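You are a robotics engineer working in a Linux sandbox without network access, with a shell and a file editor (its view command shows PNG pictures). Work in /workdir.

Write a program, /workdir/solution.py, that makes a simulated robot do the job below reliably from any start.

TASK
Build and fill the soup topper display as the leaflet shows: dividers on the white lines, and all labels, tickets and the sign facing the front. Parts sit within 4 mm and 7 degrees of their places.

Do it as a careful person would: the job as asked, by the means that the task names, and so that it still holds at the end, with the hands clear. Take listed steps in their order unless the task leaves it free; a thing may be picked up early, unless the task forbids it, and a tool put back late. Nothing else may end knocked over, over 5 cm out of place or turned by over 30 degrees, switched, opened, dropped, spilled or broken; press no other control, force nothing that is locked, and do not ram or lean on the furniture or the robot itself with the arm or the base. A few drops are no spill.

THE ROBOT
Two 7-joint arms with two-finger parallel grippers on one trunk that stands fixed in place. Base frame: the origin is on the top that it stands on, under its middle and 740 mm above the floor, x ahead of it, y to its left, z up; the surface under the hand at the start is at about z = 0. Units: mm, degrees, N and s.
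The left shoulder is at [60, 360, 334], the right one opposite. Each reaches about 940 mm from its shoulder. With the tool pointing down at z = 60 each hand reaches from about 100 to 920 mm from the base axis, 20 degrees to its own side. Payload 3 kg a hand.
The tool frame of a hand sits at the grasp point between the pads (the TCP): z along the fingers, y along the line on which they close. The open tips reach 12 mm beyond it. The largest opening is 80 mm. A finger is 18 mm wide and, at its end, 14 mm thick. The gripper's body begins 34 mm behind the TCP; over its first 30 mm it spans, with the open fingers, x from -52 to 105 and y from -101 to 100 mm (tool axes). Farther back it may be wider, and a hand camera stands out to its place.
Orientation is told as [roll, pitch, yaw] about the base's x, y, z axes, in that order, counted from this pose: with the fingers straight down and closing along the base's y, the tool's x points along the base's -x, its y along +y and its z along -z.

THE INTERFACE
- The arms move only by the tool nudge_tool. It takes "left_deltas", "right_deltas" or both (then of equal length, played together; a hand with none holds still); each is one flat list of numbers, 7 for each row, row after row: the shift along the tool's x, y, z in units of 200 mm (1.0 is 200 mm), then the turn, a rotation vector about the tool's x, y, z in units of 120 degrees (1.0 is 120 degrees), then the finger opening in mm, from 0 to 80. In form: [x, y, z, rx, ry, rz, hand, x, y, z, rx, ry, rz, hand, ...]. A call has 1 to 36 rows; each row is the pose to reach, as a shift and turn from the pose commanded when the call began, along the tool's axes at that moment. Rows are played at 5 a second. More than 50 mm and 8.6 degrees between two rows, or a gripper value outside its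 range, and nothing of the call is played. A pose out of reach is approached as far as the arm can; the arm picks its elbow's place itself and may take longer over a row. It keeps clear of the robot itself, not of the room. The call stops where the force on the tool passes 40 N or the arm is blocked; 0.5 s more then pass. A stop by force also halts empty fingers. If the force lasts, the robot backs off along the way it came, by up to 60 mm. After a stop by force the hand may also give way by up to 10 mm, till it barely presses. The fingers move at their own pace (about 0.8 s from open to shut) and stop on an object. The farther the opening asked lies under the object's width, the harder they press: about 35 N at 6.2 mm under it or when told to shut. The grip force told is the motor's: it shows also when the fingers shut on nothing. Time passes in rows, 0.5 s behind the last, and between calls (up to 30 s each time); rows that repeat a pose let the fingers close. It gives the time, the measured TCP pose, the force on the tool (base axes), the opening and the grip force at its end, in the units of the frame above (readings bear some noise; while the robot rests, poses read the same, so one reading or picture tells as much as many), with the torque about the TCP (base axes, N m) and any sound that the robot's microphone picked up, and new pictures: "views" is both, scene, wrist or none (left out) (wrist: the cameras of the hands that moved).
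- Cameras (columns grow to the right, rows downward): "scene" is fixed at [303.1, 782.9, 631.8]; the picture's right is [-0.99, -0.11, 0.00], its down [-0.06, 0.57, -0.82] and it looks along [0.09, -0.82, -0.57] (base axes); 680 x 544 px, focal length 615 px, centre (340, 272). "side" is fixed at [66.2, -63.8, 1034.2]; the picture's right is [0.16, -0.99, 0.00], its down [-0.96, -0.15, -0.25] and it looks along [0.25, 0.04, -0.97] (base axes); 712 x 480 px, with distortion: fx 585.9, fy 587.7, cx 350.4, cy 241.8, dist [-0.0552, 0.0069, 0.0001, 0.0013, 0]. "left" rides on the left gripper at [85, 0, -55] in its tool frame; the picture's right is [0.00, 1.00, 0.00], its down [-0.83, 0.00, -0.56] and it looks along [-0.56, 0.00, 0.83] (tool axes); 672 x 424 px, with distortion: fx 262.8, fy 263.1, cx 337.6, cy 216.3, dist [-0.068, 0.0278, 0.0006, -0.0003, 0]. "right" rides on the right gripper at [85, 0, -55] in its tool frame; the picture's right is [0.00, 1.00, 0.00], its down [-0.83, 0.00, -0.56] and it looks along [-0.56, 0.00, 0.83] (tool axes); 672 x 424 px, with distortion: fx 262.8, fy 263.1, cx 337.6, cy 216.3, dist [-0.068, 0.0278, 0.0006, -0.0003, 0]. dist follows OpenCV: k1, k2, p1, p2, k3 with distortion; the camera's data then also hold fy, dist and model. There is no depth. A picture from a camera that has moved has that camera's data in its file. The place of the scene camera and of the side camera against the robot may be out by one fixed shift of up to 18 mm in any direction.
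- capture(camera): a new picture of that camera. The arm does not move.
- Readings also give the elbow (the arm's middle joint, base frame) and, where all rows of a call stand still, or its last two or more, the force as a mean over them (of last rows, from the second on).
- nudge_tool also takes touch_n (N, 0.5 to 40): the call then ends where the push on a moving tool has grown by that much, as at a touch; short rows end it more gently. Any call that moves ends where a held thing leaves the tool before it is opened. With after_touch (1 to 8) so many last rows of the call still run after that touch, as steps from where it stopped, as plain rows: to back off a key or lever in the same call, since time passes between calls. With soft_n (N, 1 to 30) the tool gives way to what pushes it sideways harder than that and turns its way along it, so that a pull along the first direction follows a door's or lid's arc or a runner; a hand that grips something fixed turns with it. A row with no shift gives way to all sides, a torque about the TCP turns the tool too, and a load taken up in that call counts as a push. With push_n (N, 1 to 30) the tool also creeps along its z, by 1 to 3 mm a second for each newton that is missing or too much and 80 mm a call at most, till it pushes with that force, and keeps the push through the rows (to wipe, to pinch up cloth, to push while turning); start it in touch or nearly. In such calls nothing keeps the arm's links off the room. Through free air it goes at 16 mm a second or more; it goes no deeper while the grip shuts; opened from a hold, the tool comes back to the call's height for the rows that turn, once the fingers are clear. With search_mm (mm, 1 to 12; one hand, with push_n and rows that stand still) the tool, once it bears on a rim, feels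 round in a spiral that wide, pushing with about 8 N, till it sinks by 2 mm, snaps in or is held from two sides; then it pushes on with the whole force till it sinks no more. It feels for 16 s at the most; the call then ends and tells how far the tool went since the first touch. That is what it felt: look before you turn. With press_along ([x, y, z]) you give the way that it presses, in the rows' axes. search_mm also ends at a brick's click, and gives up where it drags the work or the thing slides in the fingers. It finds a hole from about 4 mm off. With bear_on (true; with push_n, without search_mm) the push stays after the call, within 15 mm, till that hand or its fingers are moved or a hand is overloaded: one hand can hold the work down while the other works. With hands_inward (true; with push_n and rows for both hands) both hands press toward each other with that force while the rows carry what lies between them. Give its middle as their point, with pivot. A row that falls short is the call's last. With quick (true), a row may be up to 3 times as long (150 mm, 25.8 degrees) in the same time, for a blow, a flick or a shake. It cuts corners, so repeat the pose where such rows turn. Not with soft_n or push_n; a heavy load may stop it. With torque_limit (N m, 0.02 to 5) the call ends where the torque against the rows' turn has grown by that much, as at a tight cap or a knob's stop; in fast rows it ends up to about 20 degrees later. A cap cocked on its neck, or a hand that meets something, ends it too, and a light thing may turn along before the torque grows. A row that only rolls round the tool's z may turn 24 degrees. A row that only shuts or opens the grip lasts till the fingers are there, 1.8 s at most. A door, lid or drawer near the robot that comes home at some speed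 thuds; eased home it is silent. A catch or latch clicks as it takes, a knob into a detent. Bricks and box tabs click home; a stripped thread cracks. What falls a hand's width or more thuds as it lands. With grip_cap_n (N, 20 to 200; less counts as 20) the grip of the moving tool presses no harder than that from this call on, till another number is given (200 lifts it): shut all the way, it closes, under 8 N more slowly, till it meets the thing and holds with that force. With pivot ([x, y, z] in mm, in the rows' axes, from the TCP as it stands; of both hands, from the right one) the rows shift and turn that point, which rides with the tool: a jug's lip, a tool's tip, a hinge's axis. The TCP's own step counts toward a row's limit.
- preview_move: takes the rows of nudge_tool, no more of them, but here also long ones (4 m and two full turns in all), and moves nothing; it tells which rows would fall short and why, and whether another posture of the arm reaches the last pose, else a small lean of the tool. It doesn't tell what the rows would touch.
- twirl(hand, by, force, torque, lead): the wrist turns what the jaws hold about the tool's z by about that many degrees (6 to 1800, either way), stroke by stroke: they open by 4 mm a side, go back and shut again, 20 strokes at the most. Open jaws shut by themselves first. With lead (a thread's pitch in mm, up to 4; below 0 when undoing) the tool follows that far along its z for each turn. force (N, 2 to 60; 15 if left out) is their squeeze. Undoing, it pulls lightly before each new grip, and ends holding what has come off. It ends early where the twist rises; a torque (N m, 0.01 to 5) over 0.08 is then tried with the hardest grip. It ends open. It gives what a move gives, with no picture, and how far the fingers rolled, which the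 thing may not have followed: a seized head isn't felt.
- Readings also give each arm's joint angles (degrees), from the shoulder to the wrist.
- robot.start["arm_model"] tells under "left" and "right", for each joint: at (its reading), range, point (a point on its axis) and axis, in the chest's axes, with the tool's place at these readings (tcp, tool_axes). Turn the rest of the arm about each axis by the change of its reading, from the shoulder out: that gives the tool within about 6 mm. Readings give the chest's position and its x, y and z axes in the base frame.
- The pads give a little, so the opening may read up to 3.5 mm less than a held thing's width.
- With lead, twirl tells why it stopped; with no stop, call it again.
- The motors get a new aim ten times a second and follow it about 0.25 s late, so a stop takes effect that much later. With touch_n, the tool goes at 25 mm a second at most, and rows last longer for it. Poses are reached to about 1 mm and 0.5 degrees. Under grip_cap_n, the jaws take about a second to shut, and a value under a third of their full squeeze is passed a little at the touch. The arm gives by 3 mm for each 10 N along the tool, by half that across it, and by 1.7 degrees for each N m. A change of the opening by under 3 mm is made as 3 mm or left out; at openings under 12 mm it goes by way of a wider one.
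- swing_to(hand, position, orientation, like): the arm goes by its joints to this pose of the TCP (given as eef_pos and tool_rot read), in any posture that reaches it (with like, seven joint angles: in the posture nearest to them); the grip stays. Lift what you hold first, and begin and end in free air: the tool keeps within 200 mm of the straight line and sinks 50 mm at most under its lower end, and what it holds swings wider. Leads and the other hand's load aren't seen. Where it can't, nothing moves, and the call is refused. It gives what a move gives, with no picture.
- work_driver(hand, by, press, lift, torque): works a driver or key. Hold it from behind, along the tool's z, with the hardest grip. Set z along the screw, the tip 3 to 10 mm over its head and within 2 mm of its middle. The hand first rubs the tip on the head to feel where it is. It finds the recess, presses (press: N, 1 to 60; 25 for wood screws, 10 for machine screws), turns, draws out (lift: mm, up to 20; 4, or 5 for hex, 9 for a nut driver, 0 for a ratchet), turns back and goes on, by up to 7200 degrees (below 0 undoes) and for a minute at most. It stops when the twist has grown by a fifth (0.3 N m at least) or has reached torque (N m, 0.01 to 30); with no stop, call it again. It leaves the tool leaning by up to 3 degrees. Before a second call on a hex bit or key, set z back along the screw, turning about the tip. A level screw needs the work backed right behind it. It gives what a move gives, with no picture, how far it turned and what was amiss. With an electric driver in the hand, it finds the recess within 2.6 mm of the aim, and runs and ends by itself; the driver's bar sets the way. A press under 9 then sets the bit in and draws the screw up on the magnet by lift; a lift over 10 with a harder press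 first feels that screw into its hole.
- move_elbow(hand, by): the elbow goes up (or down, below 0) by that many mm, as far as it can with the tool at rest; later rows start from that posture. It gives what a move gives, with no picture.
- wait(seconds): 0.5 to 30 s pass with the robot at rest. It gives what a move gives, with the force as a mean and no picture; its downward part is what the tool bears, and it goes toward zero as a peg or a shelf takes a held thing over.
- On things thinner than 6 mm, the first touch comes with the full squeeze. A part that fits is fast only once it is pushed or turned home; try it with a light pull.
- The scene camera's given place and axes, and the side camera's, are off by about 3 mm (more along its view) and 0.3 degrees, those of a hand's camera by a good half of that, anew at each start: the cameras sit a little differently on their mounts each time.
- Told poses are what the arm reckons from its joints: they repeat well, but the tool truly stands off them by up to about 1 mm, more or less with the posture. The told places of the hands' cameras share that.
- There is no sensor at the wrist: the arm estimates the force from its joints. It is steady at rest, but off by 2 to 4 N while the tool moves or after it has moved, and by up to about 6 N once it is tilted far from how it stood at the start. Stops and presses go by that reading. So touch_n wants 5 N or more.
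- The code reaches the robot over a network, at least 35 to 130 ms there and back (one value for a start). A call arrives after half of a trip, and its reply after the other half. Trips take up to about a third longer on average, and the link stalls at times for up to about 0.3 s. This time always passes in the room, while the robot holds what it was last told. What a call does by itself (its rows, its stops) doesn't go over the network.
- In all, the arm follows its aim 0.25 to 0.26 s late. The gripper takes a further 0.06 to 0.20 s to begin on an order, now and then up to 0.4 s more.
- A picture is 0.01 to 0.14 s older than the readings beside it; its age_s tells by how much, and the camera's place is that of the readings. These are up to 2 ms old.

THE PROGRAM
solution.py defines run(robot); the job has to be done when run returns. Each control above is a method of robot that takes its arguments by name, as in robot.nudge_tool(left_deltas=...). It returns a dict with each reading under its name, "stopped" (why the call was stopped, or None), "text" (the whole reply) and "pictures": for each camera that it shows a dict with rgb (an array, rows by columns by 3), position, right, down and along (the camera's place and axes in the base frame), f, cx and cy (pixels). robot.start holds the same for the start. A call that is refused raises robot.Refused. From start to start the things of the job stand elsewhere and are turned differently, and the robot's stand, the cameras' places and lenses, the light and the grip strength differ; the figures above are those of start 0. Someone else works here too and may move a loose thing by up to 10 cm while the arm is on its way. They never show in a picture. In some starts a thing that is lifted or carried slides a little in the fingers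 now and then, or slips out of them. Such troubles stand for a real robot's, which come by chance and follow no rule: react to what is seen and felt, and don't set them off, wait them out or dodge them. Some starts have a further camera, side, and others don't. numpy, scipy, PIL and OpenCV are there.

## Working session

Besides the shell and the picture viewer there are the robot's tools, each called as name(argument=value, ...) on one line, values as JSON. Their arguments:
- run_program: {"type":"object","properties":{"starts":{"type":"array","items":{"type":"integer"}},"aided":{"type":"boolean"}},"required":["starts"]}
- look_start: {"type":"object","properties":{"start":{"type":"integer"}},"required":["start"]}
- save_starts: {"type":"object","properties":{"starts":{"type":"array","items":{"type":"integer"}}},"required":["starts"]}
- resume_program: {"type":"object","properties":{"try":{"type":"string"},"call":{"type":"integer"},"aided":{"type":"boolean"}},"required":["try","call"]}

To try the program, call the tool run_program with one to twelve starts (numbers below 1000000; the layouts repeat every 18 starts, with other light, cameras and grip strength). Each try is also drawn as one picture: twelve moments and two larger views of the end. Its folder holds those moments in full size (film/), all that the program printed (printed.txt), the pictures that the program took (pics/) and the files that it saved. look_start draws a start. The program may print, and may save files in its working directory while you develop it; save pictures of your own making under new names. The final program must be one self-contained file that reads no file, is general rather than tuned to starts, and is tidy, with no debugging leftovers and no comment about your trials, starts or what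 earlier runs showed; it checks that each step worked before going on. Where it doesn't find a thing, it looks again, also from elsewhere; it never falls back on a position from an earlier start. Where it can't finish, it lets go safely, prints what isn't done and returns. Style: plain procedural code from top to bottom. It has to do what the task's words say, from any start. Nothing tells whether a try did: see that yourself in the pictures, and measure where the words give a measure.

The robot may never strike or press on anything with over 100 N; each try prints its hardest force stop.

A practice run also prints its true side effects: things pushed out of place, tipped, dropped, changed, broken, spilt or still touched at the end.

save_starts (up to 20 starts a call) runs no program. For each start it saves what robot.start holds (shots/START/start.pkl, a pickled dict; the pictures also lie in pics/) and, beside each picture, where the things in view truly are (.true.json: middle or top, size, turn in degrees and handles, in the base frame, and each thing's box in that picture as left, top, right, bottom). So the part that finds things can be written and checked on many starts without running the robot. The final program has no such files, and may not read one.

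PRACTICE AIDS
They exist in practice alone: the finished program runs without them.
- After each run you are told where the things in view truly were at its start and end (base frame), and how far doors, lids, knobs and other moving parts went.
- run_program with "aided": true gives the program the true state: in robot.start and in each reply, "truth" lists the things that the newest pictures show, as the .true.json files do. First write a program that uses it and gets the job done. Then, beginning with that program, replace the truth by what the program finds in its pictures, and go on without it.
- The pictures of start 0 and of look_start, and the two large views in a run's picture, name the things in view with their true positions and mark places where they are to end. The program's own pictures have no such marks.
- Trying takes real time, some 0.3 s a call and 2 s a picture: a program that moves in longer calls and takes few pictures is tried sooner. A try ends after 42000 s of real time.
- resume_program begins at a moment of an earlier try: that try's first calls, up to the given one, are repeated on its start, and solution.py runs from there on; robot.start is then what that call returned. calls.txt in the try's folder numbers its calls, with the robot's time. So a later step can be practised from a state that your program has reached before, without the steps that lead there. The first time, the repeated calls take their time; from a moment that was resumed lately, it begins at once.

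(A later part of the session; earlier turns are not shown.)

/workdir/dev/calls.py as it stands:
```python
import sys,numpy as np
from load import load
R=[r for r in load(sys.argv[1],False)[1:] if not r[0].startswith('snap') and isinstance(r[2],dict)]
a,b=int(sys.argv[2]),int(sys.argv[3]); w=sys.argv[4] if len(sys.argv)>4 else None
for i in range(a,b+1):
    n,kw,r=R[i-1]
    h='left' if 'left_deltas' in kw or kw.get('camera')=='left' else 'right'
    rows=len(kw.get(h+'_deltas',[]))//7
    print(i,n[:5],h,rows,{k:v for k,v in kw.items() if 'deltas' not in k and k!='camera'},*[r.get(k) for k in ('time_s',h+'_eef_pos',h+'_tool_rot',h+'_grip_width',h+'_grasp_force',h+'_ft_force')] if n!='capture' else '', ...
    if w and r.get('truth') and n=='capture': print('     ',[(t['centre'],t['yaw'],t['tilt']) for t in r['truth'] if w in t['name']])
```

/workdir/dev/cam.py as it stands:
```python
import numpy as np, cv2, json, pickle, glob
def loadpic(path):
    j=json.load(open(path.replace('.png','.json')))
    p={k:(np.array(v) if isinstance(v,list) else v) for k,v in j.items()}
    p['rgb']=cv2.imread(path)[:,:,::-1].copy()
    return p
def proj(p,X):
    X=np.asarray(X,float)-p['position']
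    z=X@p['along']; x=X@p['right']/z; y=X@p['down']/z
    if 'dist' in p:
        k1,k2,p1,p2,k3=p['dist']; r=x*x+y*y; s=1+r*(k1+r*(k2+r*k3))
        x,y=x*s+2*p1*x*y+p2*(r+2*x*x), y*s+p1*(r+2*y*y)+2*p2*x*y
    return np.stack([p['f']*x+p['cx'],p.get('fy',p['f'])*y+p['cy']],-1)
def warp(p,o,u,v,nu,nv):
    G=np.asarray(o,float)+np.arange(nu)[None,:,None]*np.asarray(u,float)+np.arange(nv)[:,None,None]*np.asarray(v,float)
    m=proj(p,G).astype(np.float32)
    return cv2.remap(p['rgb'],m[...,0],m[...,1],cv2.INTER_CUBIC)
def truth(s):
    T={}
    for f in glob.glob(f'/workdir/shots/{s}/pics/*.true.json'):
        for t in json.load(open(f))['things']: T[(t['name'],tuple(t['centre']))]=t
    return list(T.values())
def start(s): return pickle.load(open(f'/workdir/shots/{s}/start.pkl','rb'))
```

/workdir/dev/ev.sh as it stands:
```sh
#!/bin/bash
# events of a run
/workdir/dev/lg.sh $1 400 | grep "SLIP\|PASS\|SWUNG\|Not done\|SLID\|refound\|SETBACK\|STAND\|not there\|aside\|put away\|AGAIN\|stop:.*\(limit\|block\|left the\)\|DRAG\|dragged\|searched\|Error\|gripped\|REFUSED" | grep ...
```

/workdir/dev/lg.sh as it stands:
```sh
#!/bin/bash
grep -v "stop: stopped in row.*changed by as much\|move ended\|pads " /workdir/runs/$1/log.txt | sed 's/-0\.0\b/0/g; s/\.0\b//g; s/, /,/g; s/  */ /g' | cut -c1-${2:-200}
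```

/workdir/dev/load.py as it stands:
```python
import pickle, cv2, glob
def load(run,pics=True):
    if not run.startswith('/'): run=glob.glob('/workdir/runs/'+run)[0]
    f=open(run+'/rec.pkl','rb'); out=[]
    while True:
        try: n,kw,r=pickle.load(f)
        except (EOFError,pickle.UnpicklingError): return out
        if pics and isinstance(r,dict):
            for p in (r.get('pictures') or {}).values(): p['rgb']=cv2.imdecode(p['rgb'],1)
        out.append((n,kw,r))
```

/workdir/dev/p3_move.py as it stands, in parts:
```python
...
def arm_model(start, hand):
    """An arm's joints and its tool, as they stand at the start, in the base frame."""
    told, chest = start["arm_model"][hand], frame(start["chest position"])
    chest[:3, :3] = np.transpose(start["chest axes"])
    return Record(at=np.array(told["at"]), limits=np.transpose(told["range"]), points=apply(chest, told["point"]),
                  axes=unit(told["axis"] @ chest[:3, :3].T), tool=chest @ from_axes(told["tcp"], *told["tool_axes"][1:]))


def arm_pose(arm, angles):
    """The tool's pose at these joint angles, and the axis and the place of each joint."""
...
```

```bash
cd /workdir && dev/lg.sh 018_start3 190 | grep -v "  found\|tickets" | awk '{n=substr($1,2,length($1)-2)+0} n>=555 && n<=582' | awk '{k=$2 $3 $4; c[k]++; if (c[k]<=6 || ($2!="arm" && $2!="try")) print}' | head -50; tail -5 runs/018_start3/log.txt | cut -c1-200
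```

```text
[555] preview: 16 right hand would fall short: row 6,7,8 (row 6: the arm would meet the robot's body; short by 28 mm and 0 degrees; another posture of the arm reaches the last pose)
[556] preview: 8 right hand would fall short: row 6,7,8 (row 6: the arm would meet the robot's body; short by 28 mm and 0 degrees; no clear posture reaches the last pose from here; 
[556] try green ticket right [181.1,256.6,44.6,0,10,263.2] [339.6,-46.7,45.9,0,10.1,90] width 3 cost 135 room 2.9
[557] preview: 19 right hand would fall short: row 6,7,8,9,10,11,12,13,14 (row 6: the arm would meet the robot's body; short by 16 mm and 39 degrees; another posture of the arm
[558] preview: 11 right hand would fall short: row 6,7,8,9,10,11 (row 6: the arm would meet the robot's body; short by 16 mm and 39 degrees; no clear posture reaches the last pose
[558] try green ticket right [181.1,256.6,44.6,0,20,263.2] [339.6,-46.7,45.9,0,20.1,90] width 3 cost 150.6 room 2.1
[559] preview: 19 right hand would fall short: row 6,7,8,9,10,11,12,13,14 (row 6: joint 7 at its end (1 is at the shoulder); short by 14 mm and 35 degrees; another posture of t
[560] preview: 11 right hand would fall short: row 6,7,8,9,10,11 (row 6: joint 7 at its end (1 is at the shoulder); short by 14 mm and 35 degrees; no clear posture reaches the las
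[560] try green ticket right [181.1,256.6,44.6,0,30,263.2] [339.6,-46.7,45.9,0,30.1,90] width 3 cost 164.5 room 2.2
[561] preview: 19 right hand would fall short: row 6,7,8,9,10,11,12,13,14 (row 6: joint 7 at its end (1 is at the shoulder); short by 11 mm and 30 degrees; another posture of t
[562] preview: 11 right hand would fall short: row 6,7,8,9,10,11 (row 6: joint 7 at its end (1 is at the shoulder); short by 11 mm and 30 degrees; no clear posture reaches the las
[562] try green ticket right [181.1,256.6,44.6,0,-30,83.2] [339.6,-46.7,45.9,0,-29.9,90] width 3 cost 166.5 room 1.6
[563] preview: 16 right hand would fall short: row 6,7,8 (row 6: the arm would meet the robot's body; short by 4 mm and 0 degrees; another posture of the arm reaches the last pose)
[564] preview: 8 right hand would fall short: row 6,7,8 (row 6: the arm would meet the robot's body; short by 4 mm and 0 degrees; no clear posture reaches the last pose from here; i
[564] try green ticket right [181.1,256.6,44.6,0,-40,83.2] [339.6,-46.7,45.9,0,-39.9,90] width 3 cost 212.5 room 0.7
[567] block [279.9,245.4,0.2] -6.8 support 1.00 swell 0.24
[567] green ticket [182.5,257.1,10.3] -6.8 support 1.00 match 0.97 241 ERR [0.3,1.2,0.3] 0.2 tilt 0.4/0
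[570] gripped 3.2 32.1 [0.1,-0.5,2.6]
[571] SLIP green ticket [182.4,257.4,40.5] 17.3
[571] SETBACK the green ticket left the fingers
[572] text: right hand out of reach,approached as far as the arm can: row 2 (row 2: the arm would meet the other arm; short by 18 mm and 0 degrees)
[573] text: right hand out of reach,approached as far as the arm can: row 1 (row 1: the arm would meet the other arm; short by 30 mm and 0 degrees)
[574] text: right hand out of reach,approached as far as the arm can: row 1 (row 1: the arm would meet the other arm; short by 18 mm and 0 degrees)
[574] arm cannot follow right [257.5,206.9,196.8] [84,24,-8,107,164,-30,-152] -156.1
[574] arm cannot follow right [257.5,206.9,196.8] [84,24,-8,107,164,-30,-152] -156.1
[574] arm cannot follow right [227.3,168.7,190] [35,28,42,107,159,-27,-185] -201.9
[574] arm cannot follow right [227.3,168.7,190] [35,28,42,107,159,-27,-185] -201.9
[574] arm cannot follow right [248.7,196.2,190] [24,35,60,111,122,-26,-147] -227.9
[574] arm cannot follow right [248.7,196.2,190] [24,35,60,111,122,-26,-147] -227.9
[574] SETBACK there is no clear way for the right hand
[575] text: right hand out of reach,approached as far as the arm can: row 1 (row 1: the arm would meet the other arm; short by 18 mm and 0 degrees)
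[576] text: right hand out of reach,approached as far as the arm can: row 1 (row 1: the arm would meet the other arm; short by 18 mm and 0 degrees)
[576] SETBACK there is no clear way for the right hand
[577] text: right hand out of reach,approached as far as the arm can: row 1 (row 1: the arm would meet the other arm; short by 18 mm and 0 degrees)
[578] text: right hand out of reach,approached as far as the arm can: row 1 (row 1: the arm would meet the other arm; short by 30 mm and 0 degrees)
[579] text: right hand out of reach,approached as far as the arm can: row 1 (row 1: the arm would meet the other arm; short by 18 mm and 0 degrees)
[579] SETBACK there is no clear way for the right hand
[580] text: right hand out of reach,approached as far as the arm can: row 1 (row 1: the arm would meet the other arm; short by 18 mm and 0 degrees)
[581] text: right hand out of reach,approached as far as the arm can: row 1 (row 1: the arm would meet the other arm; short by 18 mm and 0 degrees)
[581] SETBACK there is no clear way for the right hand
[582] text: right hand out of reach,approached as far as the arm can: row 1 (row 1: the arm would meet the other arm; short by 18 mm and 0 degrees)
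[615]    arm cannot follow right [354.2, -36.7, 308.1] [-156, 9, 164, 130, 164, -32, -169] -294.5
[615]    arm cannot follow right [375.1, -21.6, 308.1] [-25, 6, 77, 126, 164, -32, -169] -291.6
[615]    arm cannot follow right [397.3, -166.6, 226.7] [-35, 6, 70, 134, 164, -31, -155] -312.4
[615]    arm cannot follow right [435.3, -80.7, 220.0] [10, 11, 31, 122, 164, -32, -159] -288.2
[615] cpu 111.8
```

```bash
cd /workdir && for s in 13 14; do echo "== $s"; dev/ev.sh 018_start$s 130 | grep -v gripped | head -42; done
```

```text
== 13
[24] SLIP divider [356.8,123.9,47.3] 17.9
[39] refound divider [350.6,152.4,5.4] up [0,-1,0] None ERR [-0.4,0.4,3.4] -9.6 tilt 89.3/90
[39] STAND UP divider
[47] DRAG divider right [314.3,155.4,16.3,0,0,120] [198.4,124.3,16.3,0,0,120]
[50] dragged [198.1,125.4,16.4,-0.1,0.1,120] [2.7,0,7]
[63] REFUSED swing_to it found no way there; nothing moved
[66] refound divider [241.2,128.6,5.6] up [0,-1,0] None ERR [0.2,0.6,3.6] 0.5 tilt 90.4/90
[74] STAND UP divider
[86] held divider 0.30 0.51 [0,-0.2,2,-0.1,-1.2,0] px 3.8 SLID ERR [2.1,0.1,1] 0.1 tilt 45.2/135 ERR [2.3,0.6,0.2] -0.8 tilt 45.2/
[88] PASS divider right [364.3,-8.7,299.8,45.2,0.2,0] [435.3,7.8,301,-45.2,-0.9,-0.8]
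[95] put away divider [368.9,-64,12.1] 0.2
[101] held divider 0.44 0.90 [1.4,0,2.1,0.2,-0.7,0] px 4.6 SLID ERR [-2.1,-0.6,1.3] 0.1 tilt 0.2/180 ERR [-0.8,-0.5,-1.1] 0.1 tilt
[107] searched: [-1,-0.1,-0.1] [0.2,0.8,-0.5]
[180] SLIP divider [340.5,148.6,69.4] 17.9
[212] refound divider [325.5,225.6,23] up [0,0.9,0.5] None ERR [-0.5,-0.4,2] -0.2 tilt 60.7/60
[212] STAND UP divider
[215] DRAG divider right [325.5,225.6,44.1,0,0,0] [325.5,200.6,44.1,0,0,0]
[218] dragged [325.6,201.4,39.7,0.1,0.1,0.1] [-0.5,1.2,3.7]
[233] refound divider [326.7,214.7,27.9] up [0,1,0] None ERR [-0.3,0.7,2.9] 65.4 tilt 88.6/90
[240] STAND UP divider
[273] held divider 0.16 0.61 [0.9,-0.5,1.6,0.1,-1.9,0] px 5 SLID ERR [-1.2,0.2,1.1] 8.7 tilt 57.7/58 ERR [0.7,0.7,-0.8] 9.7 tilt 5
[276] PASS divider right [375.3,18.7,217.8,-32.6,5.6,128.7] [426.1,-17.6,220.4,-57.2,1.2,-58.7]
[282] put away divider [333.9,211.3,12] 7
[347] SLIP yellow ticket [296.9,174.4,54.9] 45.6
[376] refound yellow ticket [306.5,229.3,23.9] up [0,0.7,0.7] None ERR [13.5,-6.7,3.9] -9.4 tilt 45.8/90
[376] STAND UP yellow ticket
[385] SETBACK the fingers missed the yellow ticket
[400] refound yellow ticket [301.5,233.6,15.8] up [0.3,0,1] None ERR [8.5,-2.4,-4.2] 166.3 tilt 17.6/90
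[400] STAND UP yellow ticket
[405] SETBACK the yellow ticket is not where it was
[407] SWUNG right [40,17,25,127,19,14,-184] [0,-19,6,153,2,45,4]
[422] refound yellow ticket [292.6,235.9,22.6] up [-0.8,0.5,0] None ERR [-0.4,-0.1,2.6] 89.9 tilt 90/90
[422] STAND UP yellow ticket
[434] SETBACK the fingers missed the yellow ticket
[453] refound yellow ticket [283,239.4,15.7] up [0.6,0,0.8] None ERR [4,-2.6,-3.3] 179.5 tilt 40.5/69
[453] STAND UP yellow ticket
[458] DRAG yellow ticket right [283,239.4,44.9,0,0,0] [270.5,217.8,44.9,0,0,0]
[461] dragged [270.6,217.8,31.5,0.2,0.1,0.1] [0.3,-0.5,0.9]
[477] refound yellow ticket [288.4,222.4,5.6] up [0.2,-0.7,0.6] None ERR [13.4,-12.6,-6.4] -6.6 tilt 50.2/90
[484] STAND UP yellow ticket
[489] SETBACK the yellow ticket is not where it was
[545] refound yellow ticket [530.4,-108.9,35.9] up [0.3,0.4,0.9] None ERR [255.4,-343.9,23.9] -30.9 tilt 27.9/90
== 14
[10] stop 12 (right hand): the arm was blocked (forearm on something outside); the commanded pose is now the measured one
[23] SLIP divider [257.5,244.5,148.2] 18
[24] REFUSED swing_to it found no way there; nothing moved
[39] refound divider [260,243.5,30] up [0,0,1] block ERR [0,-0.5,1] 0.2 tilt 0.5/1
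[56] SETBACK the divider cannot be reached
[73] SWUNG right [57,35,3,88,9,62,-125] [10,-5,4,134,0,51,14]
[110] SLIP divider [352,124.5,175.1] 18
[124] refound divider [332.1,169.4,13.3] up [0,0.9,0.5] None ERR [0.1,0.4,2.3] -2.1 tilt 60/61
[124] STAND UP divider
[126] DRAG divider right [292.5,176,35.6,0,20,150] [270.8,163.5,35.6,0,20,150]
[129] dragged [270,163.1,24.7,-0.2,20.1,149.9] [-1,0.1,-1.7]
[145] refound divider [328.2,173.1,14.3] up [0,1,0.1] None ERR [0.2,0.1,1.3] -9.7 tilt 85.7/86
[152] STAND UP divider
[182] put away divider [605,-267.2,2] 64.8
[182] put away divider [618.4,-272.7,2] 70.4
[182] put away divider [591.5,-272.8,2] 70.4
[199] STAND UP divider
[210] held divider 0.12 0.67 [3.4,0.1,2.4,-0.1,-0.6,0] px 18.5 SLID ERR [-3.2,1.4,1.7] 8.2 tilt 57.5/58 ERR [0.1,-0.6,-0.3] 8.5 ti
[213] PASS divider right [375.9,19.2,215.5,-32.6,5.8,128.3] [427.2,-20.3,219.4,-57.1,0.1,-59.9]
[217] SETBACK there is no clear way for the right hand
[221] stop 4 (right hand): the arm was blocked (forearm on something outside); the commanded pose is now the measured one
[221] SETBACK the right hand was stopped on its way
[224] put away divider [368.4,-14.4,11.6] 6.9
[230] held divider 0.76 0.92 [1.4,0,-2.4,-0.1,-1.6,0] px 4 SLID ERR [0.9,-0.5,0.7] 0 tilt 0.1/0 ERR [0.3,-0.5,2.5] 0 tilt 1.5/0
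[236] searched: [-3.4,-0.6,3.9] [-1.8,1.2,13.2]
[339] SETBACK there is no clear way for the right hand
[358] SWUNG right [67,11,-1,127,-15,45,116] [14,-5,1,133,0,51,15]
[372] SETBACK the fingers missed the green ticket
[390] refound green ticket [185,337.9,30.8] up [0,0,1] block ERR [1,-0.1,0.8] 0.1 tilt 1/0
[403] SETBACK the green ticket cannot be reached
```

```bash
cd /workdir && dev/lg.sh 018_start14 200 | awk '{n=substr($1,2,length($1)-2)+0} (n>=5 && n<=12) || (n>=213&&n<=223)' | grep -v "arm cannot\|found" | head -30; echo; dev/lg.sh 018_start14 170 | awk '{n=substr($1,2,length($1)-2)+0} (n>=325 && n<=410)' | awk '{k=$2; c[k]++; if (c[k]<=7 || ($2!="arm" && $2!="try" && $2!="preview:"&& $2!="divider" && $2!="base")) print}' | head -60; python3 dev/calls.py 018_start14 6 10 | cut -c1-200
```

```text
[10] stop: stopped in row 12 (right hand): the arm was blocked (forearm on something outside); the commanded pose is now the measured one
[12] tickets [[0,0.84,0],[0,0.01,0.9],[0.95,0,0]]
[12] STEP divider [0,72] 23.4 
[12] try divider right [234.8,253.8,41,0,10,161.3] [394.1,130.8,43,0,10,0] width 4 cost 39.1 room 6.2
[213] PASS divider right [375.9,19.2,215.5,-32.6,5.8,128.3] [427.2,-20.3,219.4,-57.1,0.1,-59.9]
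[215] gripped 3.9 31.9 [1.8,-2.3,-5.1]
[217] SETBACK there is no clear way for the right hand
[217] SETBACK there is no clear way for the right hand
[221] stop: stopped in row 4 (right hand): the arm was blocked (forearm on something outside); the commanded pose is now the measured one
[221] SETBACK the right hand was stopped on its way

[330] base [366.6,58.5,-0.5] -0.4 support 0.94 swell -0.02
[330] base [366.6,58,-0.4] -0.4 support 0.87 swell -0.02
[330] divider [368.2,130.3,11.9] 179.6 support 0.92 match 0.90 3293 ERR [1.2,0.1,-0.1] -0.4 tilt 0.6/0
[330] divider [365.7,-14.3,12.3] 179.3 support 0.97 match 0.90 2976 ERR [0.6,-0.2,0.3] 0.3 tilt 0.5/0
[330] divider [366.1,82,12.3] -0.7 support 0.94 match 0.85 3874 ERR [1,0.1,0.3] 0.3 tilt 0.3/0
[330] divider [365.7,22.1,12.3] -0.4 support 0.96 match 0.89 3547 ERR [0.6,-0.8,0.3] -0.4 tilt 0.3/0
[330] yellow ticket [287,52.4,12.1] -0.5 support 0.98 match 0.67 1078 ERR [0.3,0.5,0.1] -0.5 tilt 1.1/1
[330] STEP green ticket [-79,-54] 497.7 
[330] try green ticket right [185.1,337.8,44.9,0,0,161.4] [287.8,106.6,46.3,0.1,0.1,179.6] width 32 cost 122.1 room 1.4
[331] preview: 21 right hand would fall short: row 7,8,9,10,11,12,13,14,15,16,17,18,19,20,21 (row 7: the arm would meet the robot's body; short by 14 mm and 132 degrees; 
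[332] preview: 11 right hand would fall short: row 7,8,9,10,11 (row 7: the arm would meet the robot's body; short by 14 mm and 132 degrees; no clear posture reaches the l
[332] try green ticket right [185.1,337.8,44.9,0,-10,161.4] [287.8,106.6,46.3,-0.1,-10.1,-0.4] width 32 cost 170.7 room 1.8
[333] preview: 21 right hand would fall short: row 7,8,9,10,11,12,13,14 (row 7: the arm would meet the robot's body; short by 13 mm and 133 degrees; another posture of th
[334] preview: 11 right hand would fall short: row 7,8,9,10,11 (row 7: the arm would meet the robot's body; short by 13 mm and 133 degrees; no clear posture reaches the l
[334] try green ticket right [185.1,337.8,44.9,0,-20,161.4] [287.8,106.6,46.3,-0.1,-20.1,-0.4] width 32 cost 193.9 room 2.4
[335] preview: 23 right hand would fall short: row 8,9,10,11,12,13,14,15,16 (row 8: the arm would meet the robot's body; short by 13 mm and 132 degrees; another posture o
[336] preview: 13 right hand would fall short: row 8,9,10,11,12,13 (row 8: the arm would meet the robot's body; short by 13 mm and 132 degrees; no clear posture reaches t
[336] try green ticket right [185.1,337.8,44.9,0,40,-18.6] [287.8,106.6,46.3,0.1,40.1,179.7] width 32 cost 203.9 room 2.6
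[336] arm cannot follow right [297.4,216.5,249.9] [-164,99,164,9,-164,179,119] -471.4
[337] preview: 10 right hand would fall short: row 9 (row 9: the arm would meet the robot's body; short by 10 mm and 0 degrees; another posture of the arm reaches the las
[337] try green ticket right [185.1,337.8,44.9,0,-30,161.4] [287.8,106.6,46.3,-0.1,-30.1,-0.4] width 32 cost 222.4 room 2.6
[339] try green ticket left [185.1,337.8,44.9,0,40,-18.6] [287.8,106.6,46.3,0.1,40.1,-180.3] width 32 cost 301.3 room 2.6
[339] arm cannot follow right [410,-128.1,340.2] [54,-25,-18,143,-15,59,65] -429.8
[339] arm cannot follow right [504.2,-221.8,411.2] [50,-21,-28,127,-12,69,38] -422.9
[339] arm cannot follow right [425,-230.8,230] [47,-22,-29,156,-17,42,39] -428.3
[339] arm cannot follow right [450,-300,240] [38,-21,-30,153,-14,46,19] -422.5
[339] SETBACK there is no clear way for the right hand
[339] STEP green ticket [-79,-54] 497.7 
[339] try green ticket right [185.1,337.8,44.9,0,0,161.4] [287.8,106.6,46.3,0.1,0.1,179.6] width 32 cost 122.1 room 1.4
[345] arm cannot follow right [297.4,216.5,249.9] [-164,99,164,9,-164,179,119] -471.4
[348] arm cannot follow right [410,-128.1,340.2] [54,-25,-18,143,-15,59,65] -429.8
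[348] SETBACK there is no clear way for the right hand
[348] STEP green ticket [-79,-54] 497.7 
[357] SETBACK there is no clear way for the right hand
[358] SWUNG right [67,11,-1,127,-15,45,116] [14,-5,1,133,0,51,15]
[358] STEP green ticket [-79,-54] 511.7 
[369] block [277.4,306.5,-0.3] -18.7 support 1.00 swell -0.47
[369] green ticket [184.4,337.7,9.6] -18.7 support 1.00 match 1.00 2815 ERR [-0.3,-0.1,-0.4] -0.7 tilt 2/0
[371] text: right hand out of reach,approached as far as the arm can: row 1 (row 1: the arm would meet the robot's body; short by 4 mm and 0 degrees)
[372] SETBACK the fingers missed the green ticket
[374] unwound [43,41,35,89,8,54,-93] [67,36,5,88,31,59,-106] [65,36,8,88,29,59,-105] room 30
[379] unwound [77,47,-15,66,42,86,55] [68,46,0,67,32,82,59] [67,46,1,67,31,82,59] room 30
[386] unwound [55,47,19,69,-3,68,-109] [67,46,1,69,10,69,-116] [65,46,4,69,8,69,-115] room 30
[390] block [277.9,306.7,0.2] -18.6 support 0.86 swell -0.39
[390] might be [185,337.9,30.8] up [0,0,1] support 1.00 match 0.91 1683 print 0.013 room 1 score 1.89 ERR [1,-0.1,0.8] 0.1 tilt 1/0
[390] might be [185,337.9,30.8] up [0,0,1] support 0.99 match 0.91 1683 print 0.187 room 1 score 1.19 ERR [1,-0.1,0.8] -179.9 tilt 1/0
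[390] might be [184.9,337.9,31.4] up [0,0,1] support 0.99 match 0.91 1679 print 0.012 room 0 score 1.88 ERR [0.9,-0.1,1.4] -0.6 tilt 2.5/0
[390] might be [184.9,337.9,31.4] up [0,0,1] support 0.99 match 0.91 1679 print 0.193 room 0 score 1.16 ERR [0.9,-0.1,1.4] 179.4 tilt 2.5/0
[390] might be [184.9,337.9,31.4] up [0,0,-1] support 0.99 match 0.91 1679 print 0.012 room 0 score 1.82 ERR [0.9,-0.1,1.4] -0.6 tilt 177.5/0
[390] might be [184.9,337.9,31.4] up [0,0,-1] support 0.99 match 0.91 1679 print 0.174 room 0 score 1.17 ERR [0.9,-0.1,1.4] 179.4 tilt 177.5/0
[390] might be [186.5,342,34.8] up [0,-1,0] support 0.54 match 0.72 1940 print 0.217 room -1 score 0.40 ERR [2.5,4,4.8] 179.5 tilt 89.7/0
[390] might be [186.5,342,34.8] up [0,1,0] support 0.54 match 0.72 1941 print 0.083 room -1 score 0.93 ERR [2.5,4,4.8] -0.5 tilt 89.8/0
[390] might be [186.5,342,34.8] up [0,1,0] support 0.54 match 0.72 1940 print 0.176 room -1 score 0.56 ERR [2.5,4,4.8] 179.5 tilt 90.3/0
[390] might be [186.5,342,34.8] up [0,-1,0] support 0.54 match 0.72 1940 print 0.083 room -1 score 0.93 ERR [2.5,4,4.8] -0.5 tilt 90.3/0
[390] might be [170,338.1,19] up [0.1,0,1] support 0.34 match 0.60 1280 print 0.149 room -1 score 0.37 ERR [-14,0.1,-11] -179.1 tilt 6.1/0
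[390] might be [170,338.1,19] up [-0.1,0,1] support 0.34 match 0.60 1280 print 0.031 room -1 score 0.84 ERR [-14,0.1,-11] 0.9 tilt 6.1/0
[390] might be [170,338.1,19] up [0.1,0,-1] support 0.34 match 0.60 1280 print 0.144 room -1 score 0.33 ERR [-14,0.1,-11] -179.1 tilt 173.9/0
[390] might be [170,338.1,19.1] up [-0.1,0,-1] support 0.34 match 0.60 1280 print 0.031 room -1 score 0.78 ERR [-14,0.1,-10.9] 0.9 tilt 173.8/0
[390] refound green ticket [185,337.9,30.8] up [0,0,1] block ERR [1,-0.1,0.8] 0.1 tilt 1/0
[390] STEP green ticket [-79,-54] 550 
6 nudge right 6 {} 10.6 [429.8, -280.8, 399.9] [-0.1, 29.9, -0.1] 80.1 0.1 [0.5, 0.2, -1.5] 
7 captu right 0 {} 
8 nudge right 14 {} 14.0 [419.4, -200.1, 380.0] [0.1, 15.1, 90.1] 80.1 0.2 [-0.6, -1.0, -0.7] 
9 captu right 0 {} 
10 nudge right 12 {} 17.7 [447.9, -243.9, 370.7] [0.0, 10.4, 160.9] 80.1 0.0 [-1.8, 0.1, -2.1] stopped in row 12 (right hand): the arm was blocked (forearm on someth
```

```bash
cd /workdir && for s in 2; do echo "== $s"; dev/ev.sh 018_start$s 130 | grep -v "gripped\|put away" | head -70; done
```

```text
== 2
[24] SLIP divider [367.4,76.8,50.9] 17.9
[39] refound divider [368.1,62.3,29.9] up [0,1,0.1] None ERR [0.1,0.3,0.9] 1.5 tilt 86.3/90
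[39] STAND UP divider
[51] held divider 0.35 0.62 [0.5,0.2,1.2,-0.3,-0.6,-0.1] px 4.1 SLID ERR [0.3,0,0.4] 25.9 tilt 61.7/62 ERR [-0.2,0.6,-0.4] 25.6 ti
[53] PASS divider right [383.4,-15.9,213.5,29.5,-15.6,25.8] [415.5,15.7,225.3,-56.4,-0.1,-0.1]
[67] held divider 0.61 0.77 [2.5,0,0.5,0,-0.6,0] px 1.4 SLID ERR [-2.1,0.1,2.1] -0.1 tilt 0.1/0 ERR [0.2,0.1,2.7] 0 tilt 0.6/0
[73] searched: [-3.2,3.5,3.2] [-1.5,0.6,9.7]
[101] SLIP divider [354.6,150,47.4] 17.9
[116] refound divider [375,183,3.4] up [0,-1,0] None ERR [0,0,1.4] 6.9 tilt 90.7/90
[116] STAND UP divider
[122] DRAG divider left [375,183,16.3,0,0,0] [362.5,161.3,16.3,0,0,0]
[125] dragged [362.3,161.4,16.1,0,0,0.1] [0.8,-0.3,4.2]
[146] refound divider [361.8,161,5.2] up [0,-1,0] None ERR [-1.2,-1,3.2] 0 tilt 89.1/90
[154] STAND UP divider
[167] held divider 0.37 0.55 [1.3,0.1,1.7,-0.1,-0.9,0] px 5.3 SLID ERR [2.2,-0.8,1.9] 0 tilt 33.1/146 ERR [1.1,-1.5,1.3] 0.7 tilt 
[169] PASS divider left [365.1,7.5,218.1,-56.9,0.1,0] [435.1,-7.7,222.5,33.2,-0.4,0.7]
[186] searched: [0.9,-0.1,2.8] [1.6,1.6,1.4]
[195] aside: crouton carton [366,-138.4,0]
[240] searched: [1.4,-0.3,0.2] [0.5,2.1,-0.4]
[258] SLIP divider [327.4,197.8,69.4] 17.9
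[274] refound divider [341.4,251.9,20.3] up [0,0.9,0.5] None ERR [0.4,-0.1,0.3] -0.2 tilt 61.4/61
[274] STAND UP divider
[277] DRAG divider right [337.9,249.8,44,0,20,210] [350.4,228.2,44,0,20,210]
[280] dragged [350.9,229.6,41.5,-0.4,20.3,209.8] [0.2,3.5,6.4]
[299] refound divider [350.8,235.3,25.6] up [0,1,0] None ERR [-0.2,0.3,0.6] -37.9 tilt 88.5/90
[306] STAND UP divider
[337] PASS divider right [375.5,27,218.4,-56.8,-0.1,119.9] [424.4,-28,223.2,-33.1,0.1,-59.9]
[370] REFUSED swing_to it found no way there; nothing moved
[372] SLIP yellow ticket [288.1,33.4,70.2] 16.7
[405] refound yellow ticket [261,101.3,9.1] up [0.9,0.1,0.3] None ERR [0,0.3,0.1] 164.9 tilt 71.8/107
[405] STAND UP yellow ticket
[417] DRAG yellow ticket right [261,101.3,26.7,0,0,0] [191.7,61.3,26.7,0,0,0]
[420] dragged [194.7,62.6,12.3,0,0,-0.4] [7.8,3,6.6]
[454] refound yellow ticket [250.4,95.5,2.4] up [1,0,0] None ERR [0.4,-0.5,0.4] 142.7 tilt 89.6/90
[461] STAND UP yellow ticket
[464] DRAG yellow ticket right [250.4,95.5,15.3,0,0,120] [181.1,55.5,15.3,0,0,120]
[467] dragged [181.7,57.2,15.6,0,-0.1,120.1] [3.6,1.9,7]
[483] refound yellow ticket [181.2,57.1,2.2] up [1,0,0] None ERR [0.2,0.1,0.2] 110.5 tilt 89.3/90
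[490] STAND UP yellow ticket
[521] STAND UP yellow ticket
[537] PASS yellow ticket left [398.9,10,215.7,-56.4,-24.4,-15.5] [399.5,-9.2,225.2,51.9,35.4,-24.9]
[552] held yellow ticket 0.19 0.83 [-1.6,0,3.9,0,-0.3,0] px 7.9 SLID ERR [2,0.5,2] -179.8 tilt 0/180 ERR [1,-0.2,-2] -179.8 tilt 0
[563] SETBACK there is no clear way for the right hand
[565] SWUNG right [62,69,19,29,8,113,42] [11,2,0,124,0,52,10]
[582] refound yellow ticket [206.1,293.7,29.6] up [0,0,-1] None ERR [0.1,-0.3,-0.4] 179.6 tilt 179.2/180
[582] STAND UP yellow ticket
[595] DRAG yellow ticket right [212.1,290.2,65.3,0,35,-30] [200.4,246.7,65.3,0,35,-30]
[598] dragged [200.2,246.5,61.6,0.1,35.2,-30] [1.7,2.7,2.8]
[599] REFUSED swing_to it found no way there; nothing moved
[618] refound yellow ticket [206.5,295.3,28.3] up [0,0,1] block ERR [0.5,1.3,-1.7] 178.4 tilt 1.2/179
[650] SETBACK the fingers missed the yellow ticket
[652] SWUNG right [53,53,29,60,-3,92,44] [6,2,4,124,0,52,11]
[670] refound yellow ticket [205.9,293.7,28.9] up [0,0,1] block ERR [-0.1,-0.3,-1.1] 179.6 tilt 1.5/179
[670] REFUSED swing_to it found no way there; nothing moved
[677] REFUSED swing_to it found no way there; nothing moved
[763] searched: [-2.2,0,0.3] [5.1,1.3,7.1]
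[806] SLIP herb carton [211.1,-136.5,23.4] 42.2
[811] REFUSED swing_to it found no way there; nothing moved
[826] refound herb carton [209.3,-137,33.1] up [0,0,1] None ERR [-0.7,0,2.1] -1.6 tilt 1/0
[858] stop 4 (left hand): the held thing left the tool; the commanded pose is now the measured one
[858] SLIP crouton carton [380.4,-203.8,98.1] 27.4
[877] refound crouton carton [380.1,-214.9,47.6] up [0,0,1] None ERR [-0.9,0.1,1.6] -1.3 tilt 0.5/0
[911] SLIP crouton carton [344.6,5.7,110.2] 65.7
[927] refound crouton carton [345.2,4.6,86.8] up [0,0,1] base ERR [-0.8,-0.4,28.8] -0.4 tilt 0.8/0
[930] not there any more: chili bottle [420.5,-336.1,0] 0.5 508
[930] SETBACK the crouton carton is not where it was
[948] refound crouton carton [344.9,4.7,59.4] up [0,0,1] base ERR [-1.1,-0.3,1.4] -0.1 tilt 0.9/0
[966] refound chili bottle [419.8,-334.8,53.2] up [0,0,1] None ERR [-1.2,0.2,0.2] -0.2 tilt 0.2/0
[979] SLIP chili bottle [392.2,-19.2,123.9] 38.8
[980] SWUNG right [21,-4,24,139,2,44,1] [3,2,7,124,0,53,10]
```

```bash
cd /workdir && for r in runs/*; do [ -f $r/log.txt ] || continue; b=$(grep -c "blocked (" $r/log.txt); s=$(grep "SLIP" $r/log.txt | awk '{print $3}' | tr '\n' ' ' | cut -c1-40); d=$(grep "SLID" $r/log.txt | awk '{print $3}' | tr '\n' ' '| cut -c1-40); echo "${r#runs/} blk$b slip:[$s] slid:[$d] $(head -c 60 $r/printed.txt | head -1)"; done | grep -v "^018"
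```

```text
007_start14 blk1 slip:[] slid:[] 
007_start15 blk0 slip:[] slid:[] 
007_start17 blk0 slip:[] slid:[] 
007_start2 blk0 slip:[] slid:[] 
007_start4 blk0 slip:[] slid:[] 
007_start5 blk0 slip:[] slid:[] 
008_start0 blk0 slip:[] slid:[] Not done: divider, yellow ticket, green ticket, red ticket, 
008_start7 blk0 slip:[] slid:[] Not done: divider, yellow ticket, green ticket, red ticket, 
009_start0 blk0 slip:[] slid:[] 
009_start12 blk0 slip:[] slid:[] Not done: divider, yellow ticket, green ticket, red ticket, 
009_start7 blk0 slip:[] slid:[] 
010_start0 blk0 slip:[] slid:[] ), thing)
010_start7 blk0 slip:[] slid:[] ), thing)
010_start9 blk0 slip:[] slid:[] ), thing)
011_start16 blk0 slip:[] slid:[] Not done: crouton carton, chili bottle, chili bottle, sign
011_start8 blk0 slip:[] slid:[] Not done: divider, yellow ticket, green ticket, red ticket, 
012_start0 blk0 slip:[divider ] slid:[] ^^^^^^^^^^^^^^^^^^^^^^^^^^^^^^^
012_start12 blk0 slip:[sign ] slid:[] ~^^^^^^^^^^^^^^^^^^^^^^^^^^^^^^^^^
012_start16 blk0 slip:[] slid:[] Not done: herb carton, herb carton, crouton carton, crouton 
012_start7 blk0 slip:[] slid:[] 
012_start8 blk0 slip:[] slid:[] ^^^^^^^^^^^^^^^^^^^^^^^^^^
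012_start9 blk5 slip:[] slid:[] Not done: sign
014_start7 blk0 slip:[] slid:[] 
015_start0 blk0 slip:[] slid:[herb crouton ] 
015_start12 blk0 slip:[] slid:[red red ] Not done: sign (the fallen sign cannot be taken up)
015_start8 blk0 slip:[divider ] slid:[] Not done: divider, divider, divider, yellow ticket, green ti
015_start9 blk0 slip:[] slid:[] Not done: divider, divider, yellow ticket, green ticket, red
016_start10 blk0 slip:[divider ] slid:[] Not done: divider, divider, divider, yellow ticket, green ti
016_start13 blk0 slip:[divider ] slid:[] Not done: divider, divider, divider, divider, yellow ticket,
016_start3 blk0 slip:[divider crouton ] slid:[] 961, in run
016_start6 blk0 slip:[divider chili divider green ] slid:[divider ] 961, in run
017_start10 blk0 slip:[divider divider divider ] slid:[divider ] Not done: divider, divider, divider, divider, yellow ticket,
017_start13 blk0 slip:[divider divider divider sign ] slid:[divider ] Not done: divider, divider, yellow ticket, green ticket, red
017_start3 blk0 slip:[divider ] slid:[] Not done: divider, divider, divider, yellow ticket, green ti
017_start6 blk0 slip:[divider chili divider yellow yellow herb] slid:[chili yellow crouton ] 
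```

```bash
cd /workdir && cat dev/off.py dev/dry.py
```

```text
import sys,time; sys.path.insert(0,'/workdir/dev')
import glob as _g
for _f in sorted(_g.glob('/workdir/dev/p[0-9]_*.py')): exec(compile(open(_f).read(),_f,'exec'))
from load import load
from cam import truth
def mkcell(start):
    cell=SimpleNamespace(readings=start,grey={},correction={h:np.eye(4) for h in SIDE},mount={},opening={'left':80,'right':80},shoulder={'left':np.array([60,360,334.]),'right':np.array([60,-360,334.])})
    for h in SIDE: cell.mount[h]=np.linalg.inv(tool_now(cell,h))@told_camera(start['pictures'][h])
    cell.base,cell.block,cell.leaflet=new_thing('base',BASE),new_thing('block',BLOCK),new_thing('leaflet',LEAFLET)
    cell.things=[cell.base,cell.block,cell.leaflet,new_thing('mast',MAST,np.eye(4))]+[new_thing('foot',ARM_FOOT,frame((60,y,0))) for y in (360,-360)]
    return cell
def views_of(cell,R):
    V=[]
    for n,kw,r in R:
        if n=='capture': V.append(make_view(cell,kw['camera'],r['pictures'][kw['camera']])); V[-1].truth=r.get('truth')
        elif isinstance(r,dict) and 'left_eef_pos' in r: cell.readings=r
    return V
def yaw(p): return float(np.degrees(np.arctan2(p[1,0],p[0,0])))
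def draw(cell,v,things=None,z=2,allc=False):
    im=cv2.resize(np.clip((v.rgb*v.gain)[...,::-1]*125,0,255).astype(np.uint8),None,fx=z,fy=z,interpolation=cv2.INTER_CUBIC)
    for t in things or others(cell):
        P=t.kind.cloud if t.kind.colour is None else outline(cell,v,t,t.pose)[:,:3]
        for a in project(v,apply(t.pose,P)):
            if abs(a).max()<2000: cv2.circle(im,tuple(np.int32(((a+.5)*z-.5)*16)),12,(255,255,0),-1,cv2.LINE_AA,4)
    return im[::-1,::-1]
def log(*a):
    if VERB: print(*[np.round(x,1).tolist() if isinstance(x,(np.ndarray,float)) else x for x in a])
VERB=False
_src=open('/workdir/dev/rec.py').read(); exec(_src[_src.index('def vec'):_src.index('def _snap')])
KINDS={'base':BASE,'block':BLOCK,'leaflet':LEAFLET,'mast':MAST,'arm foot':ARM_FOOT,'divider':DIVIDER,'sign':SIGN,**PRODUCTS,**{c+' ticket':k for c,k in TICKETS.items()}}
def snaps(run,which=None):
    """yields (call number, function, cell, view, thing) as they stood when the function was called"""
    R=load(run); n=0; start=R[0][2]; rd=start; pic={}; tr=None; shots={}
    for name,kw,r in R[1:]:
        if name.startswith('snap:'):
            if which and name[5:]!=which: continue
            cell=new_cell(SimpleNamespace(start=start,truth=tr)); cell.readings=rd
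            cell.correction,cell.grey,cell.bench_middle=kw['correction'],kw['grey'],kw['bench']
            cell.things=[new_thing(t[0],KINDS[t[0]],t[1]) for t in kw['things']]
            for th,t in zip(cell.things,kw['things']):
                th.on=None if t[2] is None else cell.things[t[2]]; th.place,th.hand,th.in_tool,th.grip=t[3:7]; th.grip=Record(**th.grip) if isinstance(th.grip,dict) else th.grip
                for q,v in t[7].items(): setattr(th,q,v)
            cell.base,cell.block,cell.leaflet=cell.things[:3]; cell.args=kw['args']
            cell.views=[]
            for m,camera in kw.get('views',[]):
                cell.readings=shots[m][1]; cell.views.append(make_view(cell,*list(shots[m][0].items())[0])); cell.views[-1].camera=camera
            cell.readings=rd
            yield n,name[5:],cell,make_view(cell,kw['hand'],pic[kw['hand']]),cell.things[kw['thing']]
        elif isinstance(r,dict):
            n+=1; tr=r.get('truth') or tr
            if name=='capture': pic.update(r['pictures']); shots[n]=(r['pictures'],rd)
            elif 'left_eef_pos' in r: rd=r
def crop(im,view,pts,z=2,m=40):
    H,W=im.shape[:2]; p=(project(view,pts)+.5)*z; p=np.c_[W-p[:,0],H-p[:,1]]
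    a=np.clip(np.int32(p.min(0)-m),0,None); b=np.int32(p.max(0)+m); return im[a[1]:b[1],a[0]:b[0]]
def sheet(name,ims,cols):
    H=max(i.shape[0] for i in ims);W=max(i.shape[1] for i in ims)
    o=np.zeros(((len(ims)+cols-1)//cols*H,cols*W,3),np.uint8)
    for k,i in enumerate(ims): o[k//cols*H:k//cols*H+i.shape[0],k%cols*W:k%cols*W+i.shape[1]]=i
    cv2.imwrite('/workdir/view/'+name+'.png',o)
# planner dry run: perfect perception, no physics, rough IK
import off; from off import *
import cam
from scipy.spatial.transform import Rotation as Rot
def fk(m,q):
    T=np.eye(4); ax=[];pt=[]
    for a,p,d in zip(m['axis'],m['point'],np.subtract(q,m['at'])):
        a=np.array(a);p=np.array(p); ax.append(T[:3,:3]@a); pt.append(apply(T,p))
        M=np.eye(4); M[:3,:3]=Rot.from_rotvec(a*d,degrees=True).as_matrix(); M[:3,3]=p-M[:3,:3]@p; T=T@M
    E=np.eye(4); E[:3,:3]=np.array(m['tool_axes']).T; E[:3,3]=m['tcp']; return T@E,np.array(ax),np.array(pt)
def ik(m,q,goal):
    goal=frame((0,0,-334))@goal; lo,hi=np.array(m['range']).T; q=np.array(q,float)
    for it in range(25):
        T,ax,pt=fk(m,q); e=np.r_[goal[:3,3]-T[:3,3],200*Rot.from_matrix(goal[:3,:3]@T[:3,:3].T).as_rotvec()]
        if np.linalg.norm(e)<.5 and it>2: return q,True
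        J=np.c_[np.cross(ax,T[:3,3]-pt),200*ax].T; P=J.T@np.linalg.inv(J@J.T+30*np.eye(6))
        g=np.cross(ax,pt[3]-pt)[:,2]*(np.arange(7)<3)/1500-np.radians(np.maximum(0,q-hi+12)-np.maximum(0,lo+12-q))
        q=np.clip(q+np.degrees(np.clip(P@e+(np.eye(7)-P@J)@g*(it<3),-.3,.3)),lo,hi)
    return q,np.linalg.norm(e)<4
class Fake:
    class Refused(Exception): pass
    def __init__(s,k): s.start=cam.start(k); s.r=dict(s.start); s.truth=None; s.n=0; s.cell=None; s.w={'left':0,'right':0}
    def play(s,kw):
        h='left' if 'left_deltas' in kw else 'right'; T=tool_at([*s.r[h+'_eef_pos'],*s.r[h+'_tool_rot']]); q=s.r[h+'_joint angles']; bad=[]
        for k,row in enumerate(np.reshape(kw[h+'_deltas'],(-1,7))):
            L=np.eye(4); L[:3,3]=row[:3]*200; L[:3,:3]=Rot.from_rotvec(row[3:6]*120,degrees=True).as_matrix(); G=T@L
            q,ok=ik(s.start['arm_model'][h],q,G)
            if not ok: bad.append((k,np.int32(q).tolist()))
        return h,G,q,row[6],bad
    def preview_move(s,**kw):
        bad=s.play(kw)[4]; return {'text':'fall short %s'%bad[:1] if bad else 'ok'}
    def nudge_tool(s,**kw):
        h,G,q,w,bad=s.play(kw); s.n+=1
        if bad: print('   (out of reach',h,np.int32(G[:3,3]),bad[0],')')
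        if 'grip_cap_n' in kw: s.w[h]=s.width
        elif w>0: s.w[h]=0
        s.r={**s.r,h+'_eef_pos':G[:3,3],h+'_tool_rot':Rot.from_matrix((G@DOWN)[:3,:3]).as_euler('xyz',degrees=True),h+'_joint angles':q,h+'_grip_width':max(w,s.w[h]),'stopped':None,h+'_elbow':fk(s.start['arm_model'][h],q)[2][3]+(0,0,334)}
        return s.r
    def swing_to(s,hand,position,orientation,like):
        s.r={**s.r,hand+'_joint angles':np.array(like),hand+'_eef_pos':position,hand+'_tool_rot':orientation}; return s.r
def setup(cell,k):
    T=cam.truth(k); P=lambda t:frame((*t['centre'][:2],0),(0,0,t['yaw']+90)); get=lambda w:[t for t in T if w in t['name']]
    d=get('divider'); base=get('display base') or [{'centre':[{0:368}.get(k,0),8],'yaw':-90}]
    put(cell,cell.base,frame((*BASES[k],0))); cell.bench_middle=np.array(BASES[k],float)
    put(cell,cell.block,frame((*np.mean([t['centre'][:2] for t in d],0),0),(0,0,d[0]['yaw']+90))); put(cell,cell.leaflet,P(get('leaflet')[0]))
    for n in PRODUCTS:
        for th,t in zip([x for x in cell.things if x.name==n],get(n.split()[0])): put(cell,th,P(t))
    parts=[(new_thing('divider',DIVIDER),p) for p in RAILS]+[(new_thing('sign',SIGN),STAND)]
    parts+=[(new_thing(c+' ticket',TICKETS[c]),p) for c,p in zip(('red','green','yellow'),HOLDERS)]
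    for th,pl in parts: th.on,th.place=cell.block,pl; put(cell,th,cell.block.pose@pl); cell.things.append(th)
    for th in cell.things:
        if th.pose is None: print('   (no truth for',th.name,')'); put(cell,th,frame((BASES[k][0]+200,BASES[k][1]-450,0)))
    return True
import json,os
BASES={}
for k in range(18):
    b=[t for t in cam.truth(k) if 'display base' in t['name']]
    BASES[k]=b[0]['centre'][:2] if b else None
BASES.update({int(k):v for k,v in json.load(open('/workdir/dev/bases.json')).items()} if os.path.exists('/workdir/dev/bases.json') else {})
def blind(R,out):
    off.look=lambda c,h:Record(camera=np.eye(4))
    for n in ('locate','locate_load'): setattr(off,n,lambda *a,**kw:None)
    off.locate_carrier=lambda c,v,t:t.pose; off.outline=lambda *a:[]; off.check_around=lambda *a:True
    def pk(cell,plan,f=pick_up):
        g=seat_pose(plan.seat); out.append('%s%s%s/%d%s'%(plan.hand[0].upper(),plan.thing.name[:3],'>lift' if plan.seat.carrier is IN_THE_AIR else '' if plan.seat.carrier is cell.base else '>aside',round(plan.take.stations[2][4]),'e' if plan.grip.width==32 else '')); return f(cell,plan)
    def gr(cell,hand,thing,grip,pose,f=grasp): R.width=grip.width; return f(cell,hand,thing,grip,pose)
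    def la(cell,t,b,n,f=look_around):
        w=cell.working; v=f(cell,t,b,n); out.append('(%d views)'%len(v)) if len(v)<n else out.append('(sw)') if w!=cell.working else 0; return v
    off.pick_up=pk; off.grasp=gr; off.look_around=la
    def rc(cell,*a,f=draw_up): sys.exc_info()[1] and out.append('SETBACK(%s)'%sys.exc_info()[1]); return f(cell,*a)
    if __name__=='__main__': off.draw_up=rc
    off.feel_to=lambda c,h,t,step,force=7,f=feel_to: 0 if step==1 else f(c,h,t,step,force)
if __name__=='__main__':
  off.VERB='v' in sys.argv
  for k in [int(a) for a in sys.argv[1:] if a!='v']:
    R=Fake(k); t0=time.time(); out=[]
    off.take_stock=lambda c:setup(c,k); blind(R,out)
    try: off.run(R)
    except Exception: import traceback; traceback.print_exc()
    print(k,' '.join(out),'%ds'%(time.time()-t0),flush=True)
```

```bash
cd /workdir && cat dev/load.py && cat > dev/t40.py <<'E'
from off import *
import glob
for run in sys.argv[1:]:
    R=load(run); st=R[0][2]; n=0; arm=arm_model(st,'right'); rows=[]
    for name,kw,r in R[1:]:
        if not isinstance(r,dict) or name.startswith('snap'): continue
        n+=1
        if 'right_joint angles' not in r or name!='nudge_tool' or 'right_deltas' not in kw: continue
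        q=np.array(r['right_joint angles']); T,ax,pt=arm_pose(arm,q)
        rows.append((pt[3,1],n,np.int32(q).tolist(),np.int32(pt[3]).tolist(),np.int32(pt[5]).tolist(),np.round(ax[3],2).tolist(),np.round(ax[5],2).tolist(),'blocked' in (r['stopped'] or '')))
    print(run)
    for r in sorted(rows)[:5]+[r for r in rows if r[-1]]: print('  ',*r[1:])
E
cd dev && python3 t40.py 018_start14 2>&1 | tail -20; python3 -c "
import cam,numpy as np
m=cam.start(0)['arm_model']['right']
for k in m: print(k,np.round(m[k],2).tolist())"; ls -la ../runs/*/rec.pkl | wc -l
```

```text
import pickle, cv2, glob
def load(run,pics=True):
    if not run.startswith('/'): run=glob.glob('/workdir/runs/'+run)[0]
    f=open(run+'/rec.pkl','rb'); out=[]
    while True:
        try: n,kw,r=pickle.load(f)
        except (EOFError,pickle.UnpicklingError): return out
        if pics and isinstance(r,dict):
            for p in (r.get('pictures') or {}).values(): p['rgb']=cv2.imdecode(p['rgb'],1)
        out.append((n,kw,r))
018_start14
   221 [68, -32, -14, 143, -33, 44, -51] [41, -462, 643] [246, -134, 580] [-0.83, 0.54, 0.13] [-0.86, 0.32, -0.39] True
   220 [70, -32, -14, 143, -33, 41, -54] [46, -461, 644] [244, -129, 574] [-0.84, 0.53, 0.13] [-0.87, 0.3, -0.39] False
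   219 [66, -28, -14, 149, -37, 32, -49] [47, -440, 650] [249, -131, 517] [-0.81, 0.58, 0.12] [-0.88, 0.23, -0.42] False
   10 [32, -32, -11, 145, -15, 58, -132] [-16, -427, 644] [336, -274, 563] [-0.38, 0.92, 0.11] [-0.47, 0.87, -0.13] True
   224 [34, -21, -29, 113, -10, 85, 7] [44, -418, 654] [432, -382, 706] [-0.12, 0.98, 0.17] [-0.13, 0.99, -0.0] False
   10 [32, -32, -11, 145, -15, 58, -132] [-16, -427, 644] [336, -274, 563] [-0.38, 0.92, 0.11] [-0.47, 0.87, -0.13] True
   221 [68, -32, -14, 143, -33, 44, -51] [41, -462, 643] [246, -134, 580] [-0.83, 0.54, 0.13] [-0.86, 0.32, -0.39] True
at [3.71, -2.05, 2.76, 120.23, 0.12, 61.81, 6.41]
range [[-164.0, 164.0], [-99.0, 99.0], [-164.0, 164.0], [6.0, 174.0], [-164.0, 164.0], [-33.0, 179.0], [-209.0, 119.0]]
point [[60.0, -360.0, 0.0], [60.0, -360.0, 0.0], [48.7, -360.7, 315.8], [130.6, -351.4, 318.8], [505.7, -309.1, 210.2], [505.7, -309.1, 210.2], [593.1, -299.2, 103.2]]
axis [[0.0, 0.0, 1.0], [-0.06, 1.0, 0.0], [-0.04, -0.0, 1.0], [-0.11, 0.99, -0.0], [0.88, 0.1, -0.47], [-0.11, 0.99, 0.0], [0.0, 0.0, -1.0]]
31Traceback (most recent call last):
  File "<string>", line 4, in <module>
    for k in m: print(k,np.round(m[k],2).tolist())
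                        ~~~~~~~~^^^^^^^^
    return _wrapfunc(a, 'round', decimals=decimals, out=out)
    return _wrapit(obj, method, *args, **kwds)
    result = getattr(arr, method)(*args, **kwds)
numpy._core._exceptions._UFuncOutputCastingError: Cannot cast ufunc 'multiply' output from dtype('float64') to dtype('bool') with casting rule 'same_kind'
```

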